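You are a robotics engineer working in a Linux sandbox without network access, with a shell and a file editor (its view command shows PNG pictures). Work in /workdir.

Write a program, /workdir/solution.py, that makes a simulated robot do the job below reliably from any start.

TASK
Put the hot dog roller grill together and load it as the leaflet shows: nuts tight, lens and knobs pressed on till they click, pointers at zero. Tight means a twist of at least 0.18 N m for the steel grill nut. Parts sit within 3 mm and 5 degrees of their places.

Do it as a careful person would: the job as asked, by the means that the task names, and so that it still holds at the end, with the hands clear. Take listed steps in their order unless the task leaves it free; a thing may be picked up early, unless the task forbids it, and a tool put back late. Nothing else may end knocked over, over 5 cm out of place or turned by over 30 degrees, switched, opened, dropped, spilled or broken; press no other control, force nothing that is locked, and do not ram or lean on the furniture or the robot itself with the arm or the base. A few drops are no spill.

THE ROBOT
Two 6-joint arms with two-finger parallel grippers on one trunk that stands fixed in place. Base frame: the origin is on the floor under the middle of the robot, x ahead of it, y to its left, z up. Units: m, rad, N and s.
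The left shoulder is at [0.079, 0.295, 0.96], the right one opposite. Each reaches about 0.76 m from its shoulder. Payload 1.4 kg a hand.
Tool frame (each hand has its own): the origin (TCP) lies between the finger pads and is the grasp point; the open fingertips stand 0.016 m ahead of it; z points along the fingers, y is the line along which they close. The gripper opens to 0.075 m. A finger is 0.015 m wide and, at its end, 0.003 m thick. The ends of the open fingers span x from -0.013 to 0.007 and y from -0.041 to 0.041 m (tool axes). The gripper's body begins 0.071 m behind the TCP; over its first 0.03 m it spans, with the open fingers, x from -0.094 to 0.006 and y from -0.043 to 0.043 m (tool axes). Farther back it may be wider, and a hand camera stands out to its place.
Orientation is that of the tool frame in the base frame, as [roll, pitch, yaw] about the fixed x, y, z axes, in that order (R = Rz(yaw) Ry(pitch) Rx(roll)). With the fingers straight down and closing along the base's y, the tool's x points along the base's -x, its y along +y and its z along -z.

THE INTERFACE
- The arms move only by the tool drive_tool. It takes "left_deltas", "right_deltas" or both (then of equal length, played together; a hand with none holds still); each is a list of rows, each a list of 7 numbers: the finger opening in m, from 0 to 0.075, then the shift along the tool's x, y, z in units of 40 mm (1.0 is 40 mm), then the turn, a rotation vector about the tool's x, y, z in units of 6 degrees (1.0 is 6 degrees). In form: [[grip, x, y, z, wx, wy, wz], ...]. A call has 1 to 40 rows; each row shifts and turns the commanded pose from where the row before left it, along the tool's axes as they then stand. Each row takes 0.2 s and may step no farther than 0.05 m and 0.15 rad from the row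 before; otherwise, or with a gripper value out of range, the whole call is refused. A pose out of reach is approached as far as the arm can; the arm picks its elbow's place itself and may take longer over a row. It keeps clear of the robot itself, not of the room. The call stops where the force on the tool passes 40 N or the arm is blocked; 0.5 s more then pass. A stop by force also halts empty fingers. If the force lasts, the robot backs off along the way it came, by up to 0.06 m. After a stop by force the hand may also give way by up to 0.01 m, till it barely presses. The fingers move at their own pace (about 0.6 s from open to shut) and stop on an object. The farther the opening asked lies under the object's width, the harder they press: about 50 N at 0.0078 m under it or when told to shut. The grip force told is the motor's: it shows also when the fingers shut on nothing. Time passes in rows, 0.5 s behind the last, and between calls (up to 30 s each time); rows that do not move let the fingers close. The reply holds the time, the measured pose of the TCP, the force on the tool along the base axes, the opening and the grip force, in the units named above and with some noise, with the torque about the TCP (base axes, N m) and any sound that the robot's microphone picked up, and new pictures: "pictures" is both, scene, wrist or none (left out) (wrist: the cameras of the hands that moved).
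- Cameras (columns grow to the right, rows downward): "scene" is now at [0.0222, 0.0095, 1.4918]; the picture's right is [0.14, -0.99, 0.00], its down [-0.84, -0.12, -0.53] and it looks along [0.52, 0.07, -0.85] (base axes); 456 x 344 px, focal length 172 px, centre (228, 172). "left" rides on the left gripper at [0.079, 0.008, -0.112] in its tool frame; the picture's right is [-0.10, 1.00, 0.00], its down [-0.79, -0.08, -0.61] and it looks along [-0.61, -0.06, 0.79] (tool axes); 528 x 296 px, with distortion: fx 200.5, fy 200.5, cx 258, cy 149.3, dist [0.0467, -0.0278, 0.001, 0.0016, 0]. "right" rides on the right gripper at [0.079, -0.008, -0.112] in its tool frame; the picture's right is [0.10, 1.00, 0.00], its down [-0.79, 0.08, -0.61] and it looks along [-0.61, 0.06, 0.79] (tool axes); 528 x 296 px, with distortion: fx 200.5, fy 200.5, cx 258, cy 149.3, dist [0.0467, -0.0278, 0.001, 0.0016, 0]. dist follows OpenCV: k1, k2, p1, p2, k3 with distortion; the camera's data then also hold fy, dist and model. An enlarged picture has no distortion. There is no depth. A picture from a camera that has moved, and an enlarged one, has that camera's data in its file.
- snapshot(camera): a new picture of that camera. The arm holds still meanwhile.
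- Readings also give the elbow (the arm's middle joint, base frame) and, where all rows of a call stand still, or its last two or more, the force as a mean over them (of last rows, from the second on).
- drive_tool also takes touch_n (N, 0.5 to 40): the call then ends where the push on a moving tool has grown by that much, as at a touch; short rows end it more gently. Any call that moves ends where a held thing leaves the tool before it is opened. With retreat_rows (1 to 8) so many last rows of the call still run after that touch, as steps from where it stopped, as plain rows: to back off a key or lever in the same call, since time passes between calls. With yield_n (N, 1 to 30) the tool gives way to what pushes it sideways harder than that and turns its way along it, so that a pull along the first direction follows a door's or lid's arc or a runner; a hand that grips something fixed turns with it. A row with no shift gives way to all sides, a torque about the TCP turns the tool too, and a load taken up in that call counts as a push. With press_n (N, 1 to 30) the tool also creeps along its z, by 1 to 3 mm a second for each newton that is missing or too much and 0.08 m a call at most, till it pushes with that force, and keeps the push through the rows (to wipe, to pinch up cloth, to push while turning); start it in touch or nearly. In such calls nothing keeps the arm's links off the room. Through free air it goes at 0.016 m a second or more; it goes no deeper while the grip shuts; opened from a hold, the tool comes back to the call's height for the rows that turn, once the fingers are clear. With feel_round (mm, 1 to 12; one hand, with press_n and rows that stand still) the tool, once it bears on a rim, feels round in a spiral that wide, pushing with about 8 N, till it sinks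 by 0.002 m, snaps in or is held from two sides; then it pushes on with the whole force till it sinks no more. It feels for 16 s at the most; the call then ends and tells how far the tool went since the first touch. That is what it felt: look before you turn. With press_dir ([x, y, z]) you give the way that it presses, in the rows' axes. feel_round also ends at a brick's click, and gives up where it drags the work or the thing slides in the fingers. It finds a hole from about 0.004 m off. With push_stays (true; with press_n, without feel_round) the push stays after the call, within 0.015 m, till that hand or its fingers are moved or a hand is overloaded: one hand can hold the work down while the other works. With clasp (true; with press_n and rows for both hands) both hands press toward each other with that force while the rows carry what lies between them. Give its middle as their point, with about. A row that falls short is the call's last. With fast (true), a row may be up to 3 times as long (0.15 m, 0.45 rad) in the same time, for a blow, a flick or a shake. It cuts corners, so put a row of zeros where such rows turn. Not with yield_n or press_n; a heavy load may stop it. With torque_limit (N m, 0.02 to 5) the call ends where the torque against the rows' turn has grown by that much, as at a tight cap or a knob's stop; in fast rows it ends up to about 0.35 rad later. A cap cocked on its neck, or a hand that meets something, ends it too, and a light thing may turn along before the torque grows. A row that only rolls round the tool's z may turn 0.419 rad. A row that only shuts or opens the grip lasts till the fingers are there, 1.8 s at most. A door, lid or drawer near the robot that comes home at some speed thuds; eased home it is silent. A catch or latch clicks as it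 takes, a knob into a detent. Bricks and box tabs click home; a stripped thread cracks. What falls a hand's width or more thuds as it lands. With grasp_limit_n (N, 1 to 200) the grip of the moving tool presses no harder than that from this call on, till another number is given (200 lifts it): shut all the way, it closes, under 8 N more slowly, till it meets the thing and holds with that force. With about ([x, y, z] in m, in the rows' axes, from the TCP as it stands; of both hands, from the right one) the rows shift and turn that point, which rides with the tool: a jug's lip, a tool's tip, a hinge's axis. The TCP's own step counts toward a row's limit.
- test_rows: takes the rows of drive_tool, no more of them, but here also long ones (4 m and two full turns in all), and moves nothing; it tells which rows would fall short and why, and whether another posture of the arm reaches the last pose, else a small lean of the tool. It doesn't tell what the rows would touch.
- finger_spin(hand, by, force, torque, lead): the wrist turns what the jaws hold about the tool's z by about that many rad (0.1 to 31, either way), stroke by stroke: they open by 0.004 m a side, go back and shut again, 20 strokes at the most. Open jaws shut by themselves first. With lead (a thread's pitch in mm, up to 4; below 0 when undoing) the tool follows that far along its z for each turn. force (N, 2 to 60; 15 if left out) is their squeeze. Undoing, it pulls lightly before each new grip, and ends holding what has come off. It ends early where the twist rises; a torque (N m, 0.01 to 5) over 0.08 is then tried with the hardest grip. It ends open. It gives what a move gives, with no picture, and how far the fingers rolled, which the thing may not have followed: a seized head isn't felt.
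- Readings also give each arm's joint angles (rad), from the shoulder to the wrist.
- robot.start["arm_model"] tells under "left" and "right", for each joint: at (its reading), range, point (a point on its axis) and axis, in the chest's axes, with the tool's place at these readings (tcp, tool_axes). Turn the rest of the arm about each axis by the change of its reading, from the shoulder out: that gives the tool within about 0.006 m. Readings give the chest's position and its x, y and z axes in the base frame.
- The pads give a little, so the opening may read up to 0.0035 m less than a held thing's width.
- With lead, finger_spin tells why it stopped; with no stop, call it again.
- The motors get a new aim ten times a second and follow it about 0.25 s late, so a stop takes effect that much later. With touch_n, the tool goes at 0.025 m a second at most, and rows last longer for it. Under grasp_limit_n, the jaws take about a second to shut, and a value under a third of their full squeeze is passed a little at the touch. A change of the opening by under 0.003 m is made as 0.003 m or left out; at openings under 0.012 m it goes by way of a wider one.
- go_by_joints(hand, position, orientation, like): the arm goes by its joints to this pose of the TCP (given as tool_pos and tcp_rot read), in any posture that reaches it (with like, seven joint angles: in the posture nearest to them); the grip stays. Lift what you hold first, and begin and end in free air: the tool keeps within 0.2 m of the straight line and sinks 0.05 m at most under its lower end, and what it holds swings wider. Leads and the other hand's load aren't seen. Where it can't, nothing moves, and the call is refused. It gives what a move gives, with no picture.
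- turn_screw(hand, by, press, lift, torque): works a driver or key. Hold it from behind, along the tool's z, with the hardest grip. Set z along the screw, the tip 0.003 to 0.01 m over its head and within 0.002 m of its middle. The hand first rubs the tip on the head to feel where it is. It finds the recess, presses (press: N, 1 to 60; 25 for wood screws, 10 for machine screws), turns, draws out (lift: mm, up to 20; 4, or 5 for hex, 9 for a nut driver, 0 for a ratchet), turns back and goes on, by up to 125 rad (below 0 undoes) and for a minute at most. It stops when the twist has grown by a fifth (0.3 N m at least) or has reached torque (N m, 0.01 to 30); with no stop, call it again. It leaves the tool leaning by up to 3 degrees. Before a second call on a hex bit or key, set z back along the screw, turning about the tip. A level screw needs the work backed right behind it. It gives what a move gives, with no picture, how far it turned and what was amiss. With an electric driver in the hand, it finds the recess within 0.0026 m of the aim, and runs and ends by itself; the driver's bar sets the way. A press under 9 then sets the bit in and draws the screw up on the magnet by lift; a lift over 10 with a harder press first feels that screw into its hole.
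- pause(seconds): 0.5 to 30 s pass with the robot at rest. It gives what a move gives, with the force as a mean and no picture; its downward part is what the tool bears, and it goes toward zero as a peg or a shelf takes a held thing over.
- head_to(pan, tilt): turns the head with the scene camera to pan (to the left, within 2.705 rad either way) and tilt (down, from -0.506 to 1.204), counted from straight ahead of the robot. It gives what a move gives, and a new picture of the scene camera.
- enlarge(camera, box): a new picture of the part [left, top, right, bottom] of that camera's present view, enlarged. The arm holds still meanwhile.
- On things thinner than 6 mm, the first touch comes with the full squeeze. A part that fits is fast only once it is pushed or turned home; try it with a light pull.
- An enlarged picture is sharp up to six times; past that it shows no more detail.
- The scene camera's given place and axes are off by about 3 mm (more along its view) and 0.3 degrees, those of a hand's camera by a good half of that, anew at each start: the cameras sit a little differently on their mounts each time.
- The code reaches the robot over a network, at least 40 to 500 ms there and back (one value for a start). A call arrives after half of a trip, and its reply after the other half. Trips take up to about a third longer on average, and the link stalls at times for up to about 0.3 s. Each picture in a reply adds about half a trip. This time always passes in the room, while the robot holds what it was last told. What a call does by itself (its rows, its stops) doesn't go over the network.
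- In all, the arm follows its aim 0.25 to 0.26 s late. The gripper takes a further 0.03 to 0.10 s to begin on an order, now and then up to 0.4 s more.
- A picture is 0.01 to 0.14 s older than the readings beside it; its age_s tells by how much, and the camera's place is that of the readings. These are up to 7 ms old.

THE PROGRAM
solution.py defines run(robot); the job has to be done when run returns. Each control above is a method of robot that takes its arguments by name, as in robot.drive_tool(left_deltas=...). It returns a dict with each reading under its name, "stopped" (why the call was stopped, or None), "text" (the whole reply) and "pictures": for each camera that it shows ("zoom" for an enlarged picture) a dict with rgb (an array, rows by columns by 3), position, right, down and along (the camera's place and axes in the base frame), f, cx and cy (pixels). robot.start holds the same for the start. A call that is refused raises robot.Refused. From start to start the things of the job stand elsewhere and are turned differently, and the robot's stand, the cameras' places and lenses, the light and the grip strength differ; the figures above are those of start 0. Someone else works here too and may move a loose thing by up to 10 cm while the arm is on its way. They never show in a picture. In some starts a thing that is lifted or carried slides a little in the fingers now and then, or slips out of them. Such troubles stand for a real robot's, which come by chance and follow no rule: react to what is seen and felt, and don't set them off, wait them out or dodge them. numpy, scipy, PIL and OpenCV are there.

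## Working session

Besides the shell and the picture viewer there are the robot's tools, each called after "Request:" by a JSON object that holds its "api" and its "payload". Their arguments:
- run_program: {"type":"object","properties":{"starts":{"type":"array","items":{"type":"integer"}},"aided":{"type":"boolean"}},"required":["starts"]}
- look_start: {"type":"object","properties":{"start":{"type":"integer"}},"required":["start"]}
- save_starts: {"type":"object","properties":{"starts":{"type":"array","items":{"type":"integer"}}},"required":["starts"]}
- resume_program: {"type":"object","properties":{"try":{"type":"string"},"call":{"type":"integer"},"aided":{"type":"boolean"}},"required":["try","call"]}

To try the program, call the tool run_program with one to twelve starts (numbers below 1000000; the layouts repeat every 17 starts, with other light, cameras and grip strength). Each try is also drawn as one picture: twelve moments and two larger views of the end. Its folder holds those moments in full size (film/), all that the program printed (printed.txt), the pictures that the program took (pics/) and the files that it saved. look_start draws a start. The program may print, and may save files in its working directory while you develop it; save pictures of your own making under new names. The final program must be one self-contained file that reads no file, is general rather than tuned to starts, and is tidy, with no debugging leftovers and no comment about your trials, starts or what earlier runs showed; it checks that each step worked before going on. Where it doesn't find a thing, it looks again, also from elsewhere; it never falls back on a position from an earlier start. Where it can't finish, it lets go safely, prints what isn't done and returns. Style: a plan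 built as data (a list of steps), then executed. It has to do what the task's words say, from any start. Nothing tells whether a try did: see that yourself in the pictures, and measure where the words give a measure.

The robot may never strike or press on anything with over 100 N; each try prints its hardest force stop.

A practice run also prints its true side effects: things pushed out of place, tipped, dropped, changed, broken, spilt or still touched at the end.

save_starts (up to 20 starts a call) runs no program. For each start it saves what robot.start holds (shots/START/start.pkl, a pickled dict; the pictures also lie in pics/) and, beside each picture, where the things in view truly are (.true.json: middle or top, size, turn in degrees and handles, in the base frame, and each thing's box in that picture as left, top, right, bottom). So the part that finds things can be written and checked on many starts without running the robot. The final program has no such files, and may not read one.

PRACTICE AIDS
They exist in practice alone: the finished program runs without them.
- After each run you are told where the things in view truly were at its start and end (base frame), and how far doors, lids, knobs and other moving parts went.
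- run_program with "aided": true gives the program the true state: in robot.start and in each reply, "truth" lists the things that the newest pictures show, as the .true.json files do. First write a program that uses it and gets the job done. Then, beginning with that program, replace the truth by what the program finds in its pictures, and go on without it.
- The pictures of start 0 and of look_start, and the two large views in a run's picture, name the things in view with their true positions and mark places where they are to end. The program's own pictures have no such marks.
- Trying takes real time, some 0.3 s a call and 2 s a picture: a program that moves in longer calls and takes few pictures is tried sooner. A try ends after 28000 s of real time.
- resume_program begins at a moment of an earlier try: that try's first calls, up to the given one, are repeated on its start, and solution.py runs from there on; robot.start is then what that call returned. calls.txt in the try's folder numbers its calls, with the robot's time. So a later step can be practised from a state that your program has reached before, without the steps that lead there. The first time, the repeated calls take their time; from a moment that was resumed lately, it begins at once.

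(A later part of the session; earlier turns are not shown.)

```bash
cd /workdir && cat src/d_vision.py src/e_kinematics.py src/f_kinds.py
```

```text
# ---------------------------------------------------------------- fitting shapes to pictures

def camera_pose(picture):
    axes = np.array([picture["right"], picture["down"], picture["along"]], float).T
    return pose(Rotation.from_matrix(axes).as_matrix(), picture["position"])


class View:
    """One picture without distortion, and the pose of its camera in the frame of the work."""

    def __init__(self, picture, camera=None):
        self.camera = camera_pose(picture) if camera is None else camera
        self.f = picture["f"]
        self.centre = np.array([picture["cx"], picture["cy"]]) - 0.5
        self.rgb = np.ascontiguousarray(picture["rgb"][..., :3])
        if picture.get("dist") is not None:
            K = np.array([[self.f, 0, self.centre[0]], [0, self.f, self.centre[1]], [0, 0, 1]])
            size = self.rgb.shape[1::-1]
            maps = cv2.initUndistortRectifyMap(K, np.array(picture["dist"], float), None, K, size, cv2.CV_32FC1)
            self.rgb = cv2.remap(self.rgb, *maps, cv2.INTER_LINEAR, borderMode=cv2.BORDER_REPLICATE)
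        self.size = np.array(self.rgb.shape[1::-1])
        mix = np.array([[0.33, 0.5, 0.17], [0.6, -0.6, 0], [0.35, 0.35, -0.7]], np.float32)
        tone = 255 * (self.rgb.astype(np.float32) / 255) ** 0.8
        self.image = cv2.GaussianBlur(tone @ mix.T, (0, 0), 0.8)
        self.maps = {}

    def project(self, points):
        c = apply(inv(self.camera), points)
        return c[..., :2] / np.maximum(c[..., 2:], 1e-3) * self.f + self.centre

    def rays(self, pixels):
        d = (np.asarray(pixels, float) - self.centre) / self.f
        return np.concatenate([d, np.ones_like(d[..., :1])], axis=-1) @ self.camera[:3, :3].T

    def at_height(self, pixels, z):
        d = self.rays(pixels)
        return self.camera[:3, 3] + d * ((z - self.camera[2, 3]) / d[..., 2:])

    def holds(self, pixels, margin=3):
        return np.all((pixels >= margin) & (pixels <= self.size - 1 - margin), axis=-1)

    def sample(self, image, pixels):
        flat = pixels.reshape(len(pixels), -1, 2).astype(np.float32)
        out = cv2.remap(image, flat[..., 0], flat[..., 1], cv2.INTER_LINEAR, borderMode=cv2.BORDER_REPLICATE)
        return out.reshape(pixels.shape[:-1] + image.shape[2:])

    def edge_maps(self, reach):
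        """For each of 12 directions, how clear an edge across it lies near each pixel (0 to 1)."""
        if None not in self.maps:
            gx, gy = (cv2.Sobel(self.image, cv2.CV_32F, i, 1 - i) / 8 for i in (1, 0))
            xx, xy, yy = (cv2.GaussianBlur((a * b).sum(axis=2), (0, 0), 1.0)
                          for a, b in ((gx, gx), (gx, gy), (gy, gy)))
            strength = np.sqrt(np.hypot(xx - yy, 2 * xy))
            angle = 0.5 * np.arctan2(2 * xy, xx - yy)
            crest = strength / (cv2.dilate(strength, np.ones((5, 5), np.uint8)) + 0.3)
            clear = crest ** 2 * strength ** 2 / (strength ** 2 + 6.0)
            self.maps[None] = [clear * np.cos(angle - k * np.pi / 12) ** 16 for k in range(12)]
        if reach not in self.maps:
            disc = cv2.getStructuringElement(cv2.MORPH_ELLIPSE, (2 * reach + 1,) * 2)
            self.maps[reach] = np.array([cv2.GaussianBlur(cv2.dilate(m, disc), (0, 0), 0.5 + 0.6 * reach)
                                         for m in self.maps[None]])
        return self.maps[reach]

    def normals(self, points, steps):
        pixels = self.project(points)
        along = self.project(points + steps) - pixels
        return pixels, unit(along[..., ::-1] * (1, -1)), norm(along)

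    def visible(self, shape, T, screens=(), spacing=5.0):
        """Evenly spaced edge points of the shape at T that this picture shows, in the shape's frame."""
        eye = apply(inv(T), self.camera[:3, 3])
        points, steps = shape.edges(eye)
        pixels, _, length = self.normals(apply(T, points), steps @ T[:3, :3].T)
        ahead = apply(inv(self.camera) @ T, points)[:, 2] > 0.02
        run = np.cumsum(length * (self.holds(pixels) & ahead)) // spacing
        keep = np.flatnonzero(np.diff(run, prepend=0) > 0)
        keep = keep[~shape.hides(eye, points[keep], -0.15 * MM)]
        for other, place, margin in screens:
            keep = keep[~other.hides(apply(inv(place), self.camera[:3, 3]), apply(inv(place) @ T, points[keep]), margin)]
        return points[keep], steps[keep], keep

    def nearest_edges(self, pixels, normals, reach):
        """Along each normal: how far off the likeliest edge lies, and how clear it is (0 to 1)."""
        n = int(np.ceil(reach)) + 2
        s = np.arange(-n, n + 1.0)
        tangents = normals[:, ::-1] * (1, -1)
        grid = (pixels[:, None, None] + s[:, None, None] * normals[:, None, None]
                + np.array([-1.5, 0, 1.5])[:, None] * tangents[:, None, None])
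        patch = self.sample(self.image, grid)
        profile = patch.mean(axis=2)
        slope = norm(profile[:, 2:] - profile[:, :-2]) / 2
        askew = norm(patch[:, 2:-2, 2] - patch[:, 2:-2, 0]) / 3
        before, here, after = slope[:, :-2], slope[:, 1:-1], slope[:, 2:]
        clear = here ** 2 / (here ** 2 + 6.0) * (here >= before) * (here > after) * (askew < 0.6 * here)
        place = s[2:-2] + 0.5 * (after - before) / np.maximum(2 * here - before - after, 1e-6) * (clear > 0)
        best = np.argmax(clear * here ** 0.3 * np.exp(-2 * (place / reach) ** 2), axis=1)
        rows = np.arange(len(pixels))
        return place[rows, best], clear[rows, best] * self.holds(pixels)


class Fit:
    """A pose found in pictures, its covariance, and the share of its edges that the pictures bear out."""

    def __init__(self, T, covariance, share, count):
        self.T, self.covariance, self.share, self.count = T, covariance, share, count


def rate_poses(shape, poses, views, screens=(), reach=2, spacing=8.0, like=None):
    """How well the edges of the shape meet the pictures' edges at each of many like poses."""
    total, count = np.zeros(len(poses)), 0
    for view in views:
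        points, steps, _ = view.visible(shape, poses[len(poses) // 2] if like is None else like, screens, spacing)
        if not len(points):
            continue
        maps = view.edge_maps(reach)
        for i in range(0, len(poses), 2000):
            turns = poses[i:i + 2000, :3, :3].transpose(0, 2, 1)
            pixels, normals, _ = view.normals(points @ turns + poses[i:i + 2000, None, :3, 3], steps @ turns)
            k = np.rint(np.arctan2(normals[..., 1], normals[..., 0]) * 12 / np.pi).astype(int) % 12
            u, v = np.clip(np.rint(pixels), 0, view.size - 1).astype(int).transpose(2, 0, 1)
            total[i:i + 2000] += np.where(view.holds(pixels), maps[k, v, u], 0.2).sum(axis=1)
        count += len(points)
    return total / max(count, 1)


def refine(shape, T, views, prior, covariance, screens=(), reaches=(8, 6, 4, 3, 2.5, 2, 2), spacing=5.0):
    """Pull the shape's edges onto the pictures' edges, from T on, held near the prior pose."""
    weight_of_prior = np.linalg.inv(covariance)
    for i, reach in enumerate(reaches):
        if i % 3 == 0:
            seen = [view.visible(shape, T, screens, spacing)[:2] for view in views]
        rows, errors, clears = [np.zeros((0, 6))], [np.zeros(0)], [np.zeros(0)]
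        for view, (points, steps) in zip(views, seen):
            if len(points):
                world = apply(T, points)
                pixels, normals, _ = view.normals(world, steps @ T[:3, :3].T)
                error, clear = view.nearest_edges(pixels, normals, reach)
                rows.append(pixel_rates(view, world, pixels, normals, T[:3, 3]))
                errors.append(error)
                clears.append(clear)
        J, error, clear = np.concatenate(rows), np.concatenate(errors), np.concatenate(clears)
        away, d = offset(prior, T), np.zeros(6)
        for _ in range(4):
            left = error - J @ d
            w = clear / (1 + (left / (0.35 * reach)) ** 2) ** 2 / (0.6 * reach) ** 2
            information = J.T @ (J * w[:, None]) + weight_of_prior
            d = np.linalg.solve(information, J.T @ (w * error) - weight_of_prior @ away)
        T = nudged(T, d)
    share = np.mean(clear * np.exp(-(left / 1.2) ** 2)) if len(error) else 0.0
    return Fit(T, np.linalg.inv(information), share, len(error))


def pixel_rates(view, points, pixels, normals, centre):
    """How each pixel moves along its normal as the points are nudged about centre."""
    R = view.camera[:3, :3]
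    depth = (points - view.camera[:3, 3]) @ R[:, 2]
    pull = np.c_[normals * view.f, -((pixels - view.centre) * normals).sum(axis=1)] / depth[:, None] @ R.T
    return np.c_[pull, np.cross(points - centre, pull)]


def locate(shape, prior, covariance, views, screens=(), enough=0.72, samples=2000):
    """Search the poses that the covariance allows around the prior, and refine the best of them."""
    first = refine(shape, prior, views, prior, covariance, screens)
    if first.share >= enough or not first.count:
        return first
    random = np.random.default_rng(0)
    values, vectors = np.linalg.eigh(covariance)
    root = vectors * np.sqrt(np.maximum(values, 0))
    kept = np.zeros((1, 6))
    for scale, reach in ((1.0, 6), (0.4, 3), (0.15, 2)):
        z = np.r_[kept, kept[random.integers(len(kept), size=samples)] + scale * random.normal(size=(samples, 6))]
        poses = nudged(prior, z @ root.T)
        score = rate_poses(shape, poses, views, screens, reach, 14.0, prior) - 0.003 * (z ** 2).sum(axis=1)
        best = np.argsort(-score)[:20]
        kept = z[best]
    fits = [refine(shape, T, views, prior, covariance, screens) for T in poses[best[:3]]]
    return max([first, *fits], key=lambda fit: fit.share)


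def zoom_box(wide, points, most):
    """The part of a wide view, of its own proportions, that shows the points; at most so many times enlarged."""
    points = points[apply(inv(wide.camera), points)[:, 2] > 0.02]
    pixels = np.clip(wide.project(points), 0, wide.size) if len(points) else np.array([(0, 0), wide.size])
    low, high = pixels.min(axis=0), pixels.max(axis=0)
    size = wide.size * np.clip(((high - low) / wide.size).max(), 1 / most, 0.9)
    corner = np.clip((low + high - size) / 2, 0, wide.size - size)
    return [int(c) for c in (*corner, *(corner + size))]


def padded(points, margin):
    return (np.reshape(points, (-1, 1, 3)) + margin * np.r_[np.eye(3), -np.eye(3)]).reshape(-1, 3)


def stitch(views, frame, x, y):
    """One picture, from straight above at 1 mm a pixel, of the ranges x and y of a frame, out of views with one eye."""
    eye = apply(inv(frame), views[0].camera[:3, 3])
    rows, columns = np.arange(x[1], x[0], -MM), np.arange(y[1], y[0], -MM)
    points = apply(frame, np.c_[tuple(grid(rows, columns, [0]))]).reshape(len(rows), -1, 3)
    total, weight = np.zeros(points.shape, np.float32), np.full(points.shape[:2] + (1,), 1e-6, np.float32)
    for view in views:
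        pixels = view.project(points)
        inside = np.minimum(pixels, view.size - 1 - pixels).min(axis=2, keepdims=True).clip(0, 60) ** 2
        total += inside * view.sample(view.rgb, pixels)
        weight += inside
    picture = dict(rgb=(total / weight).astype(np.uint8), f=eye[2] / MM,
                   cx=(y[1] - eye[1]) / MM + 0.5, cy=(x[1] - eye[0]) / MM + 0.5)
    return View(picture, frame @ pose(np.array([-EY, -EX, -EZ]).T, eye))


# ---------------------------------------------------------------- kinematics of the arms

SIDES = {"left": 1, "right": -1}
SHOULDER = np.array([0.06, 0.3, 0.96])
HUB, UPPER_ARM, FOREARM, WRIST, PALM, ASIDE, ELBOW_ZERO = 0.02, 0.264, 0.2523, 0.074, 0.1664, 0.0437, 0.2404
JOINT_MIN = np.array([-1.5, -1.535, 0.035, -1.535, 0.035, -2.059])
JOINT_MAX = np.array([1.9, 2.059, 3.054, 1.535, 3.106, 2.059])
JOINT_STIFFNESS = np.array([80, 80, 80, 10, 10, 10.0])
PARKED = np.array([-1.0, -0.3, 2.0, 1.4, 1.57, 0])
RAISED = np.array([-0.6, -0.5, 1.3, 0.6, 1.57, 0])
READY = np.array([0, 0.0, 1.75, 0.95, 1.57, 0])
CHEST = Shape().box((-90, 90), (-385, 385), (860, 895), False)
FINGERS_DOWN = turn(EY, np.pi)


def shoulder(side):
    return SHOULDER * (1, SIDES[side], 1)


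def links(side, q):
    """The poses of the elbow, the wrist and the tool."""
    s, q = SIDES[side], np.moveaxis(np.asarray(q, float), -1, 0)
    elbow = at(*shoulder(side)) @ turn(EZ, -s * q[0]) @ at(x=HUB) @ turn(EY, q[1]) @ at(z=UPPER_ARM)
    wrist = elbow @ turn(EY, q[2] - ELBOW_ZERO) @ at(z=FOREARM) @ turn(EY, q[3] + ELBOW_ZERO)
    tool = wrist @ at(z=WRIST) @ turn(EX, s * (np.pi / 2 - q[4])) @ turn(EZ, -s * q[5]) @ at(ASIDE, 0, PALM)
    return elbow, wrist, tool


def forward(side, q):
    return links(side, q)[2]


def inverse(side, T):
    """The joint angles for a pose of the tool, and how far (m) it lies inside the arm's range."""
    s, R = SIDES[side], T[..., :3, :3]
    w = T[..., :3, 3] - R @ (ASIDE, 0, PALM) - shoulder(side)
    swing = np.arctan2(w[..., 1], w[..., 0])
    local = turn(EZ, -swing) @ pose(R)
    pitch = np.arctan2(local[..., 0, 2], local[..., 2, 2]) % (2 * np.pi)
    lean = -np.arcsin(np.clip(local[..., 1, 2], -1, 1))
    roll = heading(turn(EX, -lean) @ turn(EY, -pitch) @ local)
    out, up = norm(w[..., :2]) - HUB - WRIST * np.sin(pitch), w[..., 2] - WRIST * np.cos(pitch)
    span = np.hypot(out, up)
    bend = np.arccos(np.clip((span ** 2 - UPPER_ARM ** 2 - FOREARM ** 2) / (2 * UPPER_ARM * FOREARM), -1, 1))
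    upper = np.arctan2(out, up) - np.arctan2(FOREARM * np.sin(bend), UPPER_ARM + FOREARM * np.cos(bend))
    q = np.stack([-s * swing, upper, bend + ELBOW_ZERO, pitch - upper - bend - ELBOW_ZERO, np.pi / 2 - s * lean,
                  -s * roll], axis=-1)
    to_limits = np.minimum(q - JOINT_MIN, JOINT_MAX - q).min(axis=-1)
    return q, np.minimum(UPPER_ARM + FOREARM - span, 0.1 * to_limits)


def jacobian(side, q):
    return offset(forward(side, q), forward(side, q + 1e-6 * np.eye(6))).T / 1e-6


def pinch(point, yaw, tilt, depth):
    """Poses of the tool with its fingers level on both sides of a point and their lowest corner depth below it.

    The fingers point down and, by tilt, toward yaw; the camera is on the other side. In mm and degrees.
    """
    tilt = np.asarray(tilt) * DEG
    reach = TIP_Z - (depth - 7 * np.abs(np.sin(tilt))) / np.cos(tilt)
    return (at(*[np.asarray(c) * MM for c in point]) @ turn(EZ, np.asarray(yaw) * DEG) @ FINGERS_DOWN
            @ turn(EY, -tilt) @ at(z=-reach * MM))


def arm_shape(side, q):
    """The bulk of an arm, in the base frame."""
    elbow, wrist, tool = links(side, q)
    joints = np.array([shoulder(side) - 0.03 * EZ, shoulder(side), elbow[:3, 3], wrist[:3, 3],
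                       apply(tool, (-ASIDE, 0, -0.07)), tool[:3, 3]]) / MM
    s = Shape()
    for a, b in zip(joints, joints[1:]):
        s.drum(a - 25 * unit(b - a), b + 25 * unit(b - a), 50)
    return s.drum(joints[4], apply(tool, (0.1, 0, -0.115)) / MM, 30)


# ---------------------------------------------------------------- the kinds of parts, and finding them

TABLE_Z = 0.74
GRILL, LEAFLET = grill_shape(), leaflet_shape()

# Ranges of brightness, green to red and blue to red, each as a multiple of the table's.
BLACK = (0.05, 0.62), (1.02, 1.5), (1.22, 2.6)
STEEL = (0.55, 2.0), (0.9, 1.5), (1.15, 2.3)
MEAT = (0.85, 2.0), (0.45, 0.82), (0.15, 0.8)
AMBER = (0.95, 2.0), (0.68, 1.1), (0.0, 0.7)


def pinches(xs, y, z, depth, tilts, yaws=(0, 180)):
    """Grasps at points along a part's x, with the fingers depth below z (mm, degrees)."""
    x, yaw, tilt = grid(xs, yaws, tilts)
    return pinch((x, y, z), yaw, tilt, depth)


def rolls(angles):
    return (turn(EZ, [[0], [np.pi]]) @ turn(EX, np.asarray(angles) * DEG)).reshape(-1, 4, 4)


def twists(yaws, leans):
    yaw, lean = grid(yaws, leans)
    return turn(EZ, yaw * DEG) @ turn(EX, lean * DEG)


def catches(length, width, outward):
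    """Points along the sides of a rectangle where a fingertip can catch, and the way that it then moves them."""
    sides = [(x * length, j * width, 0, j) for x in np.arange(-0.8, 0.9, 0.2) for j in SIGNS]
    ends = [(j * length, y * width, j, 0) for y in ((-0.6, 0, 0.6) if width > 30 else [0]) for j in SIGNS]
    return np.array(sides + ends) * (MM, MM, outward, outward)


@dataclass(eq=False)
class Kind:
    """A kind of part. Sizes are in mm, angles in degrees, forces in N."""
    name: str
    count: int
    shape: Shape
    colour: tuple
    face: tuple  # half the length and width of the face that shows from above, and its height
    rest: float  # height of its origin over the table, as it is laid out
    period: float  # the turn about the upright after which it looks the same; 0 if it is round
    holds: np.ndarray  # poses of the tool on it
    twins: np.ndarray  # turns that leave it the same
    width: float  # between the fingers
    play: float  # room between each finger and the part as they come
    entry: float  # how high over its place it first meets the grill
    weight: float
    squeeze: float = 200
    stand: Shape = None  # what it is laid out on
    twists: np.ndarray = field(default_factory=lambda: np.eye(4)[None])  # turns that closing fingers may give it
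    catches: np.ndarray = None


TILTS = np.arange(-35, 46, 5)
ALL_ROUND = turn(EZ, np.arange(0, 360, 10) * DEG)
PAN = Kind("drip pan", 1, pan_shape(), BLACK, face=(86, 65, 16), rest=0, period=180,
           holds=pinches(np.arange(-60, 61, 15), -64.25, 16, 9.5, TILTS), twins=rolls([0]), width=2, play=10,
           entry=40, weight=1.4, twists=twists((0, -12, 12), (0, 8, 16)), catches=catches(84, 63, 1))
ROLLER = Kind("roller", 5, roller_shape(), STEEL, face=(88, 11, 0), rest=20, period=180,
              holds=pinches(np.arange(-30, 31, 15), 0, 0, 7, TILTS, [0]), twins=rolls(np.arange(-48, 49, 6)),
              width=22, play=7, entry=17, weight=1.3, stand=rack_shape())
COVER = Kind("axle cover", 2, cover_shape(), BLACK, face=(76, 20, 8), rest=0, period=180,
             holds=pinches(np.arange(-64, 65, 8), 0, 12, 8.5, TILTS, [0]), twins=rolls([0]), width=40, play=16,
             entry=26, weight=0.8, twists=twists(np.arange(-30, 31, 6), [0]), catches=catches(76, 20, -1))
NUT = Kind("nut", 2, nut_shape(), STEEL, face=(14, 14, 15), rest=0, period=0,
           holds=pinches([0], 0, 12, 6, TILTS, [0]), twins=ALL_ROUND, width=29.5, play=7, entry=14, weight=0.4)
LENS = Kind("lens", 1, lens_shape(), AMBER, face=(10, 10, 9), rest=0, period=0,
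            holds=pinches([0], 0, 6, 3, TILTS, [0]), twins=ALL_ROUND, width=21, play=7, entry=9, weight=0.05)
KNOB = Kind("knob", 2, knob_shape(), BLACK, face=(15, 15, 12), rest=0, period=0,
            holds=pinches([0], 0, 12, 7, TILTS, np.arange(0, 360, 10)), twins=np.eye(4)[None], width=29.5, play=7,
            entry=12, weight=0.15)
GUARD = Kind("splash guard", 1, guard_shape(), STEEL, face=(90, 4, 71), rest=4, period=180,
             holds=pinches(np.arange(-70, 71, 10), 0, 76, 13, TILTS, [0]), twins=rolls([0]), width=6, play=12,
             entry=30, weight=0.8, stand=holder_shape())
WIENER = Kind("wiener", 4, wiener_shape(), MEAT, face=(73, 10, 0), rest=16, period=180,
              holds=pinches((-15, 0, 15), 0, 0, 5, TILTS, [0]), twins=rolls(np.arange(-42, 43, 6)), width=20, play=6,
              entry=6, weight=0.45, squeeze=4, stand=tray_shape())
KINDS = PAN, WIENER, COVER, ROLLER, NUT, KNOB, LENS, GUARD


def colour_mask(view, colour):
    rgb = cv2.blur(view.rgb, (3, 3)).astype(np.float32) + 1
    traits = np.dstack([rgb[..., 0], rgb[..., 1] / rgb[..., 0], rgb[..., 2] / rgb[..., 0]])
    wood = (rgb[..., 0] > 90) & (np.abs(traits[..., 1:] - (0.76, 0.48)) < 0.11).all(axis=2)
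    low, high = np.array(colour).T * np.median(traits[wood], axis=0)
    return cv2.GaussianBlur(((traits > low) & (traits < high)).all(axis=2).astype(np.float32), (0, 0), 2)


def propose(kind, view, spots):
    """For each spot on the table, the pose at which the kind's colour and edges fit best, and how well."""
    mask = colour_mask(view, kind.colour)
    length, width, height = kind.face
    face = np.c_[tuple(grid(np.linspace(-0.8, 0.8, 5) * (length - 3), np.array([-0.5, 0.5]) * width, [height]))] * MM

    def tint(poses, probes):
        u, v = np.clip(np.rint(view.project(apply(poses, probes))), 0, view.size - 1).astype(int).T
        return mask[v, u].mean(axis=0)

    poses = at(spots[:, 0], spots[:, 1], TABLE_Z + kind.rest * MM)
    poses = poses[tint(poses, face * (10 / length, 1, 1)) > 0.4]
    blocks = np.unique(poses[:, :2, 3] // 0.15, axis=0, return_inverse=True)[1].ravel()
    turns = turn(EZ, np.arange(0, kind.period or 1, 3) * DEG)
    scores = np.zeros((len(turns), len(poses)))
    for score, T in zip(scores, turns):
        tints = tint(poses @ T, face)
        for block in np.unique(blocks[tints > 0.55]):
            chosen = (blocks == block) & (tints > 0.55)
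            edges = rate_poses(kind.shape, poses[chosen] @ T, [view], reach=3, spacing=length / 6)
            score[chosen] = edges * np.sqrt(tints[chosen])
    return poses @ turns[scores.argmax(axis=0)], scores.max(axis=0)


def covered(kind, T, spots):
    """Which spots on the table lie under a thing of this kind at T, or close to it."""
    return (np.abs(apply(inv(T), spots)[:, :2]) < np.add(kind.face[:2], 14) * MM).all(axis=1)


def pointed(view, T):
    """The pose of a knob, turned to where its white pointer shows."""
    poses = T @ turn(EZ, np.arange(0, 360, 3) * DEG)
    pointer = np.c_[tuple(grid(np.arange(4, 12), (-1, 0, 1), [22]))] * MM
    return poses[view.sample(view.image[..., 0], view.project(apply(poses, pointer))).mean(axis=1).argmax()]


def search(kind, view, spots, screens, count):
    """The poses of up to count things of the kind that lie at some of the spots."""
    poses, scores = propose(kind, view, spots)
    found = []
    for _ in range(count + 4):
        if np.any(scores > 0.2):
            T, score = poses[scores.argmax()], scores.max()
            scores[covered(kind, T, poses[:, :3, 3])] = 0
            T = pointed(view, T) if kind is KNOB else T
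            fit = locate(kind.shape, T, resting(kind, T, 4, 2), [view], screens, samples=600)
            found.append((fit.share * score ** 0.5 * (fit.count > 15), fit.T))
    return [T for rating, T in sorted(found, key=lambda f: -f[0])[:count] if rating > 0.28]


def resting(kind, T, shift_mm, turn_deg):
    """Covariance of the pose of a thing that lies on the table or in its stand."""
    turned = turn_deg if kind.period else 2 * turn_deg if kind is KNOB else 0.01
    return spread((shift_mm, shift_mm, 0.4), (2.5 if kind is GUARD else 0.3, 0.3, turned), T)
```

```bash
cd /workdir && cat src/g_arm.py src/h_head.py src/i_scene.py
```

```text
# ---------------------------------------------------------------- an arm, and what is known of its true pose

class Trouble(Exception):
    """A step went wrong in a way that another try may mend."""


class Arm:
    """Moves one arm. A Kalman filter keeps the errors of its readings, of its camera's seat and of its grasp."""

    JOINTS, PLAY, BASE, MOUNT, GRIP = (slice(i, i + 6) for i in range(0, 30, 6))
    PLAY_SPREAD = np.array([0.1, 0.12, 0.15, 0.2, 0.2, 0.2]) * DEG
    BACKLASH = 0.12 * DEG

    def __init__(self, robot, side):
        self.robot, self.side = robot, side
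        self.x, self.P = np.zeros(30), np.zeros((30, 30))
        self.P[self.JOINTS, self.JOINTS] = np.diag(np.array([0.8, 1.2, 1.5, 2.5, 2.5, 2.5]) * DEG) ** 2
        self.P[self.PLAY, self.PLAY] = np.diag(self.PLAY_SPREAD) ** 2
        self.P[self.BASE, self.BASE] = spread(5, 0.6)
        self.P[self.MOUNT, self.MOUNT] = spread(2.2, 0.25)
        self.reading = self.aim = self.read(robot.start)
        self.q, self.lash, self.lead = inverse(side, self.reading)[0], 0.0, np.zeros(6)
        self.note(robot.start)
        self.wide = View(robot.start["pictures"][side])
        self.mount = inv(self.reading) @ self.wide.camera
        self.opening, self.held, self.grip, self.calibrated = 0.075, None, np.eye(4), False

    # -- what it knows

    def read(self, reply):
        return pose(Rotation.from_euler("xyz", reply[self.side + "_tcp_rot"]).as_matrix(),
                    reply[self.side + "_tool_pos"])

    def note(self, reply):
        """Take in the readings of a reply."""
        self.reply, self.reading = reply, self.read(reply)
        self.width = reply[self.side + "_gripper_width"]
        self.force, self.moment = (np.array(reply[self.side + key]) for key in ("_contact_force", "_moment"))
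        q = inverse(self.side, self.reading)[0]
        self.lash = np.clip(self.lash - (q[0] - self.q[0]), -self.BACKLASH, self.BACKLASH)
        kept = np.exp(-0.015 - norm(q - self.q) / (60 * DEG))
        scale = np.ones(30)
        scale[self.PLAY] = kept
        self.q, self.x, self.P = q, self.x * scale, self.P * np.outer(scale, scale)
        self.P[self.PLAY, self.PLAY] += np.diag(self.PLAY_SPREAD) ** 2 * (1 - kept ** 2)

    def base(self, x):
        return nudged(at(*shoulder(self.side)), x[..., self.BASE]) @ at(*-shoulder(self.side))

    def tool(self, x=None):
        x = self.x if x is None else x
        q = self.q + x[..., self.JOINTS] + x[..., self.PLAY] + self.lash * np.eye(6)[0]
        return self.base(x) @ forward(self.side, q)

    def camera(self, x=None):
        x = self.x if x is None else x
        return self.tool(x) @ nudged(self.mount, x[..., self.MOUNT])

    def in_hand(self, x=None):
        return nudged(self.grip, (self.x if x is None else x)[..., self.GRIP])

    def load(self, x=None):
        return self.tool(x) @ self.in_hand(x)

    def set_grip(self, grip, covariance):
        self.grip, self.x[self.GRIP], self.P[self.GRIP], self.P[:, self.GRIP] = grip, 0, 0, 0
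        self.P[self.GRIP, self.GRIP] = covariance

    def solve(self, T):
        """The readings of the joints at which the tool truly lies at T, and the room left in the arm's range."""
        q, _ = inverse(self.side, inv(self.base(self.x)) @ T)
        q = q - self.x[self.JOINTS] - self.x[self.PLAY]
        stretch = (UPPER_ARM + FOREARM) * (1 - np.cos((q[..., 2] - ELBOW_ZERO).clip(0) / 2))
        room = np.minimum(stretch, 0.1 * np.minimum(q - JOINT_MIN, JOINT_MAX - q).min(axis=-1))
        return q, np.minimum(room, _)

    # -- what it sees

    def view(self, points, most=4.0):
        self.wide.camera = self.camera()
        reply = self.robot.enlarge(camera=self.side, box=zoom_box(self.wide, points, most))
        return View(reply["pictures"]["zoom"], self.camera())

    def screens(self, margin=2 * MM):
        held = [(self.held.kind.shape, self.load(), margin)] if self.held else []
        return [(hand_shape(self.width), self.tool(), margin), *held]

    def observe(self, shape, place, views, slack, screens=(), least=0.4, riding=True, **search):
        """Fit a shape whose pose is place(state) to views, and learn from where it lies. Returns the fit or None."""
        start, camera = self.x.copy(), self.camera()

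        def seen(x):
            x = x + np.r_[np.zeros((1, 30)), 1e-6 * np.eye(30)]
            T = np.broadcast_to(camera @ inv(self.camera(x)) @ place(x) if riding else place(x), (31, 4, 4))
            H = offset(T[0], T[1:]).T / 1e-6
            return T[0], H, H @ self.P @ H.T + slack

        prior, H, S = seen(start)
        fit = locate(shape, prior, S, views, screens, **search)
        if fit.share < least or fit.count < 12:
            return None
        for _ in range(3):
            T, H, S = seen(self.x)
            gain = self.P @ H.T @ np.linalg.inv(S)
            self.x = start + gain @ (offset(T, fit.T) + H @ (self.x - start))
        self.P = self.P - gain @ (S - np.linalg.inv(np.linalg.inv(fit.covariance) + 1e-3 * np.linalg.inv(S))) @ gain.T
        if riding:
            fit.T = self.camera() @ inv(camera) @ fit.T
            for view in views:
                view.camera = self.camera()
        return fit

    # -- how it moves

    def drive(self, aims, **options):
        """Send the aim through the given poses, one row each. Raises Trouble where the robot stops the call."""
        steps = inv(np.array([self.aim, *aims[:-1]])) @ aims
        rows = np.c_[np.full(len(aims), self.opening), offset(np.eye(4), steps) / np.repeat((0.04, 6 * DEG), 3)]
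        self.aim = aims[-1]
        for i in range(0, len(rows), 40):
            self.note(self.robot.drive_tool(**{self.side + "_deltas": rows[i:i + 40].tolist()}, **options))
            if self.reply["stopped"]:
                self.aim, self.lead = self.reading, np.zeros(6)
                raise Trouble(self.reply["stopped"])

    def swing(self, path, pace=0.025):
        """Go through the given joint angles, starting and ending gently."""
        path = np.array([inverse(self.side, self.aim)[0], *[q + self.give(q) for q in path]])
        fine = np.concatenate([np.linspace(a, b, 30) for a, b in zip(path, path[1:])])
        poses = forward(self.side, fine)
        steps = offset(poses[:-1], poses[1:])
        run = np.r_[0, np.cumsum(np.maximum(norm(steps[:, :3]) / pace, norm(steps[:, 3:]) / (4 * pace)) + 1e-9)]
        speeds = np.arange(int(run[-1]) + 5) + 1.0
        speeds = np.minimum(3, np.minimum(speeds, speeds[::-1]))
        marks = np.cumsum(speeds) / speeds.sum() * run[-1]
        self.lead = np.zeros(6)
        self.drive(forward(self.side, np.array([np.interp(marks, run, joint) for joint in fine.T]).T))

    def aim_for(self, T, push=(0, 0, 0), twist=(0, 0, 0)):
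        """The aim that brings the tool to T, bears its load and presses with push and twist, as the joints are soft."""
        q = self.solve(T)[0]
        ahead = q[0] - self.q[0] - self.lash
        q[0] += self.BACKLASH * np.sign(ahead) if abs(ahead) > 0.03 * DEG else -self.lash
        give = self.give(q, np.r_[push, twist])
        q = inverse(self.side, nudged(forward(self.side, q), self.lead))[0] + give
        return forward(self.side, np.clip(q, JOINT_MIN + (0, 0, 0.3, 0, 0, 0), JOINT_MAX))

    def give(self, q, wrench=np.zeros(6)):
        """How far the joints give way to the load and to a force and torque that the tool exerts."""
        if self.held:
            lift = self.held.kind.weight * EZ
            wrench = wrench + np.r_[lift, np.cross(forward(self.side, q)[:3, :3] @ self.in_hand()[:3, 3], lift)]
        return jacobian(self.side, q).T @ wrench / JOINT_STIFFNESS

    def move(self, T, pace=0.012, push=(0, 0, 0), twist=(0, 0, 0), **options):
        """Take the tool straight to T. Returns the nudge by which it misses T."""
        way = offset(self.aim, self.aim_for(T, push, twist))
        count = int(max(norm(way[:3]) / pace, norm(way[3:]) / (5 * pace))) + 1
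        self.drive(nudged(self.aim, np.outer(np.arange(1, count + 1) / count, way)), **options)
        return offset(self.tool(), T)

    def settle(self, T, sideways=1.0, upward=1.5, turned=0.6, tries=6):
        """Take the tool to T and correct it until it rests there within so many mm and degrees."""
        for _ in range(tries):
            miss = self.move(T)
            if norm(miss[:2]) < sideways * MM and abs(miss[2]) < upward * MM and norm(miss[3:]) < turned * DEG:
                return True
            self.lead += 0.7 * miss.clip(-0.012, 0.012)
        return False

    def relax(self):
        """Stop pushing: aim at where the tool is."""
        self.lead = np.zeros(6)
        self.drive(nudged(self.aim, np.outer((0.3, 0.6, 1), offset(self.aim, self.reading))))

    def jaws(self, opening, **options):
        self.opening = float(np.clip(opening, 0, 0.075))
        self.drive(self.aim[None], **options)


# ---------------------------------------------------------------- the head camera

class Head:
    """The scene camera. Its pictures define the frame of the work, levelled by the grill."""

    def __init__(self, robot):
        self.robot, self.fix = robot, np.eye(4)
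        self.wide = View(robot.start["pictures"]["scene"])

    def take(self, picture):
        return View(picture, camera_pose(picture) @ self.fix)

    def snapshot(self):
        self.wide = self.take(self.robot.snapshot(camera="scene")["pictures"]["scene"])
        return self.wide

    def face(self, point):
        d = point - self.wide.camera[:3, 3]
        reply = self.robot.head_to(pan=float(np.arctan2(d[1], d[0])),
                                   tilt=float(min(np.arctan2(-d[2], norm(d[:2])), 1.2)))
        self.wide = self.take(reply["pictures"]["scene"])

    def view(self, points):
        if self.wide.holds(self.wide.project(points), 0).mean() < 0.7:
            self.face(points.mean(axis=0))
        return self.take(self.robot.enlarge(camera="scene", box=zoom_box(self.wide, points, 6))["pictures"]["zoom"])

    def tiles(self, grill):
        """Enlarged pictures of the table all around the grill."""
        square = np.c_[tuple(grid((-0.16, 0, 0.16), (-0.17, 0, 0.17), [0]))]
        return [self.view(apply(grill, square + (x, y, 0))) for y in (-0.45, -0.15, 0.15, 0.45) for x in (-0.12, 0.16)]

    def find_grill(self):
        """The pose of the grill: the red patch that its edges fit best. None if there is none."""
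        wide = self.snapshot()
        red, green, blue = np.moveaxis(wide.rgb.astype(float) + 1, -1, 0)
        mask = cv2.morphologyEx((red > 2.3 * green).astype(np.uint8), cv2.MORPH_CLOSE, np.ones((5, 5)))
        _, _, stats, centres = cv2.connectedComponentsWithStats(mask)
        for i in 1 + np.argsort(-stats[1:, cv2.CC_STAT_AREA])[:3]:
            middle = wide.at_height(centres[i], TABLE_Z + 0.04)
            view = self.view(padded(middle, 0.2))
            x, y = grid(*[np.arange(-0.07, 0.071, 0.005)] * 2)
            best = []
            for yaw in np.arctan2(middle[1], middle[0]) + np.arange(-90, 91, 3) * DEG:
                poses = at(middle[0] + x, middle[1] + y, TABLE_Z) @ turn(EZ, yaw)
                score = rate_poses(GRILL, poses, [view], reach=3, spacing=25)
                best.append((score.max(), poses[score.argmax()]))
            fits = [locate(GRILL, T, spread((5, 5, 4), (0.3, 0.3, 2)), [view])
                    for _, T in sorted(best, key=lambda b: -b[0])[:3]]
            fit = max(fits, key=lambda f: f.share)
            if fit.share > 0.45:
                view = self.view(apply(fit.T, np.concatenate(GRILL.corners)))
                T = refine(GRILL, fit.T, [view], level(fit.T, TABLE_Z), spread((5, 5, 4), (0.3, 0.3, 2))).T
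                change = level(T, TABLE_Z) @ inv(T)
                self.fix = self.fix @ inv(view.camera) @ change @ view.camera
                self.wide.camera = change @ self.wide.camera
                return level(T, TABLE_Z)
        return None


# ---------------------------------------------------------------- the scene, and planning in it

NEIGHBOURS = neighbours_shape()


@dataclass(eq=False)
class Thing:
    kind: Kind
    T: np.ndarray
    placed: bool = False


class Scene:
    """Where everything is believed to be."""

    def __init__(self, grill):
        self.grill, self.things = grill, []
        self.fixtures = [(GRILL, grill), (LEAFLET, grill), (NEIGHBOURS, grill)]

    def solids(self, but=()):
        return self.fixtures + [(thing.kind.shape, thing.T) for thing in self.things if thing not in but]

    def gap(self, points, most, but=()):
        """For each set of points, its least distance from the table and from all that stands on it."""
        flat = points.reshape(-1, 3)
        gaps = np.minimum(flat[:, 2] - TABLE_Z + MM, most)
        for shape, T in self.solids(but):
            corners = apply(T, np.concatenate(shape.corners))
            near = np.flatnonzero(flat[:, 2] < corners[:, 2].max() + most)
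            gaps[near] = np.minimum(gaps[near], shape.gap(apply(inv(T), flat[near]), most))
        return gaps.reshape(points.shape[:-1]).min(axis=-1, initial=most)

    def clearance(self, arm, q, opening, most=0.008, but=()):
        """The room around the arm and what it holds, at each set of joint readings."""
        elbow, wrist, tool = (arm.base(arm.x) @ T for T in links(arm.side, q + arm.x[arm.JOINTS] + arm.x[arm.PLAY]))
        parts = [(apply(tool, finger_points(opening)), 0), (apply(tool, body_points(opening)), 0.008),
                 (np.linspace(elbow[:, :3, 3], wrist[:, :3, 3], 6, axis=1), 0.045)]
        if arm.held:
            parts.append((apply(tool @ arm.in_hand(), arm.held.kind.shape.surface()), 0))
        return np.min([self.gap(points, most + bulk, [arm.held, *but]) - bulk for points, bulk in parts], axis=0)

    def free_spots(self, but=()):
        """Points on the table, 3 mm apart, where nothing known stands."""
        spots = np.c_[tuple(grid(np.arange(-0.235, 0.3, 0.003), np.arange(-0.53, 0.53, 0.003), [0.02]))]
        spots = apply(self.grill, spots[np.minimum(GRILL.gap(spots, 0.01), LEAFLET.gap(spots, 0.01)) > 0.005])
        for thing in self.things:
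            spots = spots if thing in but else spots[~covered(thing.kind, thing.T, spots)]
        return spots


def route(scene, arm, goal):
    """A way in joint space to the goal that draws the arm up and in as far as it needs to stay clear."""
    ends = np.array([arm.q, goal])
    drawn_in = (READY - ends) * (0, 1, 1, 1, 1, 0)
    best = None
    for shares in itertools.product((0, 0.2, 0.45, 0.8), repeat=2):
        if best and sum(shares) > best[0]:
            continue
        path = np.array([ends[0], *(ends + drawn_in * np.array(shares)[:, None]), ends[1]])
        q = np.concatenate([np.linspace(a, b, n, endpoint=False) for a, b, n in zip(path, path[1:], (4, 22, 4))])
        tools = forward(arm.side, np.r_[ends, q])[:, :3, 3]
        wanted = np.minimum(0.035, 0.004 + 0.3 * norm(tools[2:, None] - tools[:2]).min(axis=1))
        short = (wanted - scene.clearance(arm, q, max(arm.opening, arm.width), 0.035)).clip(0)
        cost = sum(shares) + ((short / 0.005) ** 2).sum()
        if not best or cost < best[0]:
            best = cost, path[1:]
    return best[1]


def rate_tools(scene, arm, tools, opening, lift, but=(), least=3):
    """The cost of bringing the open hand down to each of many poses; infinite where it can't be done."""
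    flat = tools.reshape(-1, 4, 4)
    q, room = arm.solve(flat)
    room = np.minimum(room, arm.solve(shifted(flat, lift * MM * EZ))[1] + 0.003) / MM
    costs = np.full(len(flat), np.inf)
    rows = np.flatnonzero(room > least)
    for part in np.array_split(rows, len(rows) // 300 + 1) if len(rows) else ():
        clear = scene.clearance(arm, q[part], opening * MM, but=but) / MM
        costs[part] = np.where(clear > 0.3, 0.1 * (6 - clear).clip(0) ** 2, np.inf) + 25 / room[part]
    return costs.reshape(tools.shape[:-2])


def lean(tools):
    """How far (degrees) the line between the fingers is from level."""
    return np.abs(np.arcsin(tools[..., 2, 1])) / DEG


def rate_drops(scene, arm, thing, home, holds):
    """For each hold, the best pose of the tool with the thing at home, and its cost."""
    kind = thing.kind
    tools = home @ kind.twins[:, None] @ holds
    before, thing.T = thing.T, home
    costs = rate_tools(scene, arm, tools, kind.width + 5, kind.entry + 8) + (lean(tools) / 25) ** 2
    thing.T = before
    best = costs.argmin(axis=0), np.arange(len(holds))
    return tools[best], costs[best]


def rate_picks(scene, arm, thing, holds):
    """For each hold, the best pose of the tool on the thing where it lies, and its cost."""
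    kind = thing.kind
    pads = pose(p=apply(holds, [(0, 0, 0.01)])[:, 0])
    gripped = thing.T @ kind.twins[:, None, None] @ pads @ kind.twists[:, None] @ inv(pads)
    tools = gripped @ holds
    costs = rate_tools(scene, arm, tools, kind.width + 2 * kind.play, 20) + (lean(tools) / 20) ** 2
    costs += (norm(offset(np.eye(4), kind.twists))[:, None] / (15 * DEG)) ** 2
    if len(kind.twists) > 1:
        able = np.isfinite(costs)
        gaps = scene.gap(apply(shifted(gripped[able], 5 * MM * EZ), kind.shape.surface()), 4 * MM, [thing])
        costs[able] += np.where(gaps > 0, 0, np.inf)
    tools, costs = tools.reshape(-1, len(holds), 4, 4), costs.reshape(-1, len(holds))
    best = costs.argmin(axis=0), np.arange(len(holds))
    return tools[best], costs[best]


def rate_holds(holds):
    """Holds near the middle of a thing and from above are the surer ones."""
    return (holds[:, 0, 3] / 0.04) ** 2 + (np.arccos(-holds[:, 2, 2]) / (35 * DEG)) ** 2


@dataclass
class Pull:
    """A shut fingertip comes down at the tool pose start and draws a thing along by the shift way, to the pose end."""
    arm: Arm
    start: np.ndarray
    way: np.ndarray
    end: np.ndarray
    cost: float


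def fingertip_poses(point, toward):
    """Poses of the shut hand, pointing about toward, with its lowest corner on a point."""
    side, tilt, roll = grid((-25, 0, 25), np.arange(20, 66, 5), (-90, -60, 0, 60, 90))
    tools = turn(EZ, toward + side * DEG) @ FINGERS_DOWN @ turn(EY, -tilt * DEG) @ turn(EZ, roll * DEG)
    corners = apply(tools, finger_points(0)[:20])
    lowest = corners[np.arange(len(tools)), corners[..., 2].argmin(axis=1)]
    return shifted(tools, point - lowest), (tilt / 45) ** 4 + (side / 40) ** 2


def drawn(T, catch, way, radius):
    """The poses that a thing passes as it slides on the table, caught at a point of its own and drawn along way."""
    poses, step = [T], way / 8
    for _ in range(8):
        r = T[:3, :3] @ catch
        shift = (radius ** 2 * step + (r @ step) * r) / (radius ** 2 + r @ r)
        T = nudged(T, np.r_[shift, np.cross(r, shift) / radius ** 2])
        poses.append(T)
    return np.array(poses)


def plan_pulls(scene, arm, thing, holds):
    """Ways to draw a thing to where one of the holds can be taken, the most promising first."""
    kind, options = thing.kind, []
    for (x, y, *inward), slant, far in itertools.product(kind.catches, (-15, 0, 15), (0.02, 0.035, 0.05, 0.07, 0.1)):
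        catch, face = np.array([x, y, 0]), np.r_[inward, 0]
        way = far * apply(turn(EZ, heading(thing.T) + slant * DEG), face)
        poses = drawn(thing.T, catch, way, 0.62 * np.hypot(*kind.face[:2]) * MM)
        if poses[-1, :3, :3] @ face @ way > np.cos(30 * DEG) * far:
            room = arm.solve(poses[-1] @ kind.twins[:, None] @ holds)[1].max()
            options.append((far * 10 - min(room, 0.025) * 150, apply(thing.T, catch), way, poses))
    pulls = []
    for cost, catch, way, poses in sorted(options, key=lambda option: option[0]):
        gap = scene.gap(apply(shifted(poses[1:], 5 * MM * EZ), kind.shape.surface()), 6 * MM, [thing]).min()
        if gap < MM:
            continue
        point = catch - 0.01 * unit(way) + 0.006 * EZ
        tools, costs = fingertip_poses(point, np.arctan2(*(point - shoulder(arm.side))[1::-1]))
        way = way + 0.006 * unit(way)
        for shift in (0 * way, way):
            costs = costs + rate_tools(scene, arm, shifted(tools, shift), 0, 15, [thing], 1.5) / 4
        if np.isfinite(costs.min()):
            pulls.append(Pull(arm, tools[costs.argmin()], way, poses[-1], cost + costs.min() - gap / (3 * MM)))
        if len(pulls) == 12:
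            break
    return sorted(pulls, key=lambda pull: pull.cost)
```

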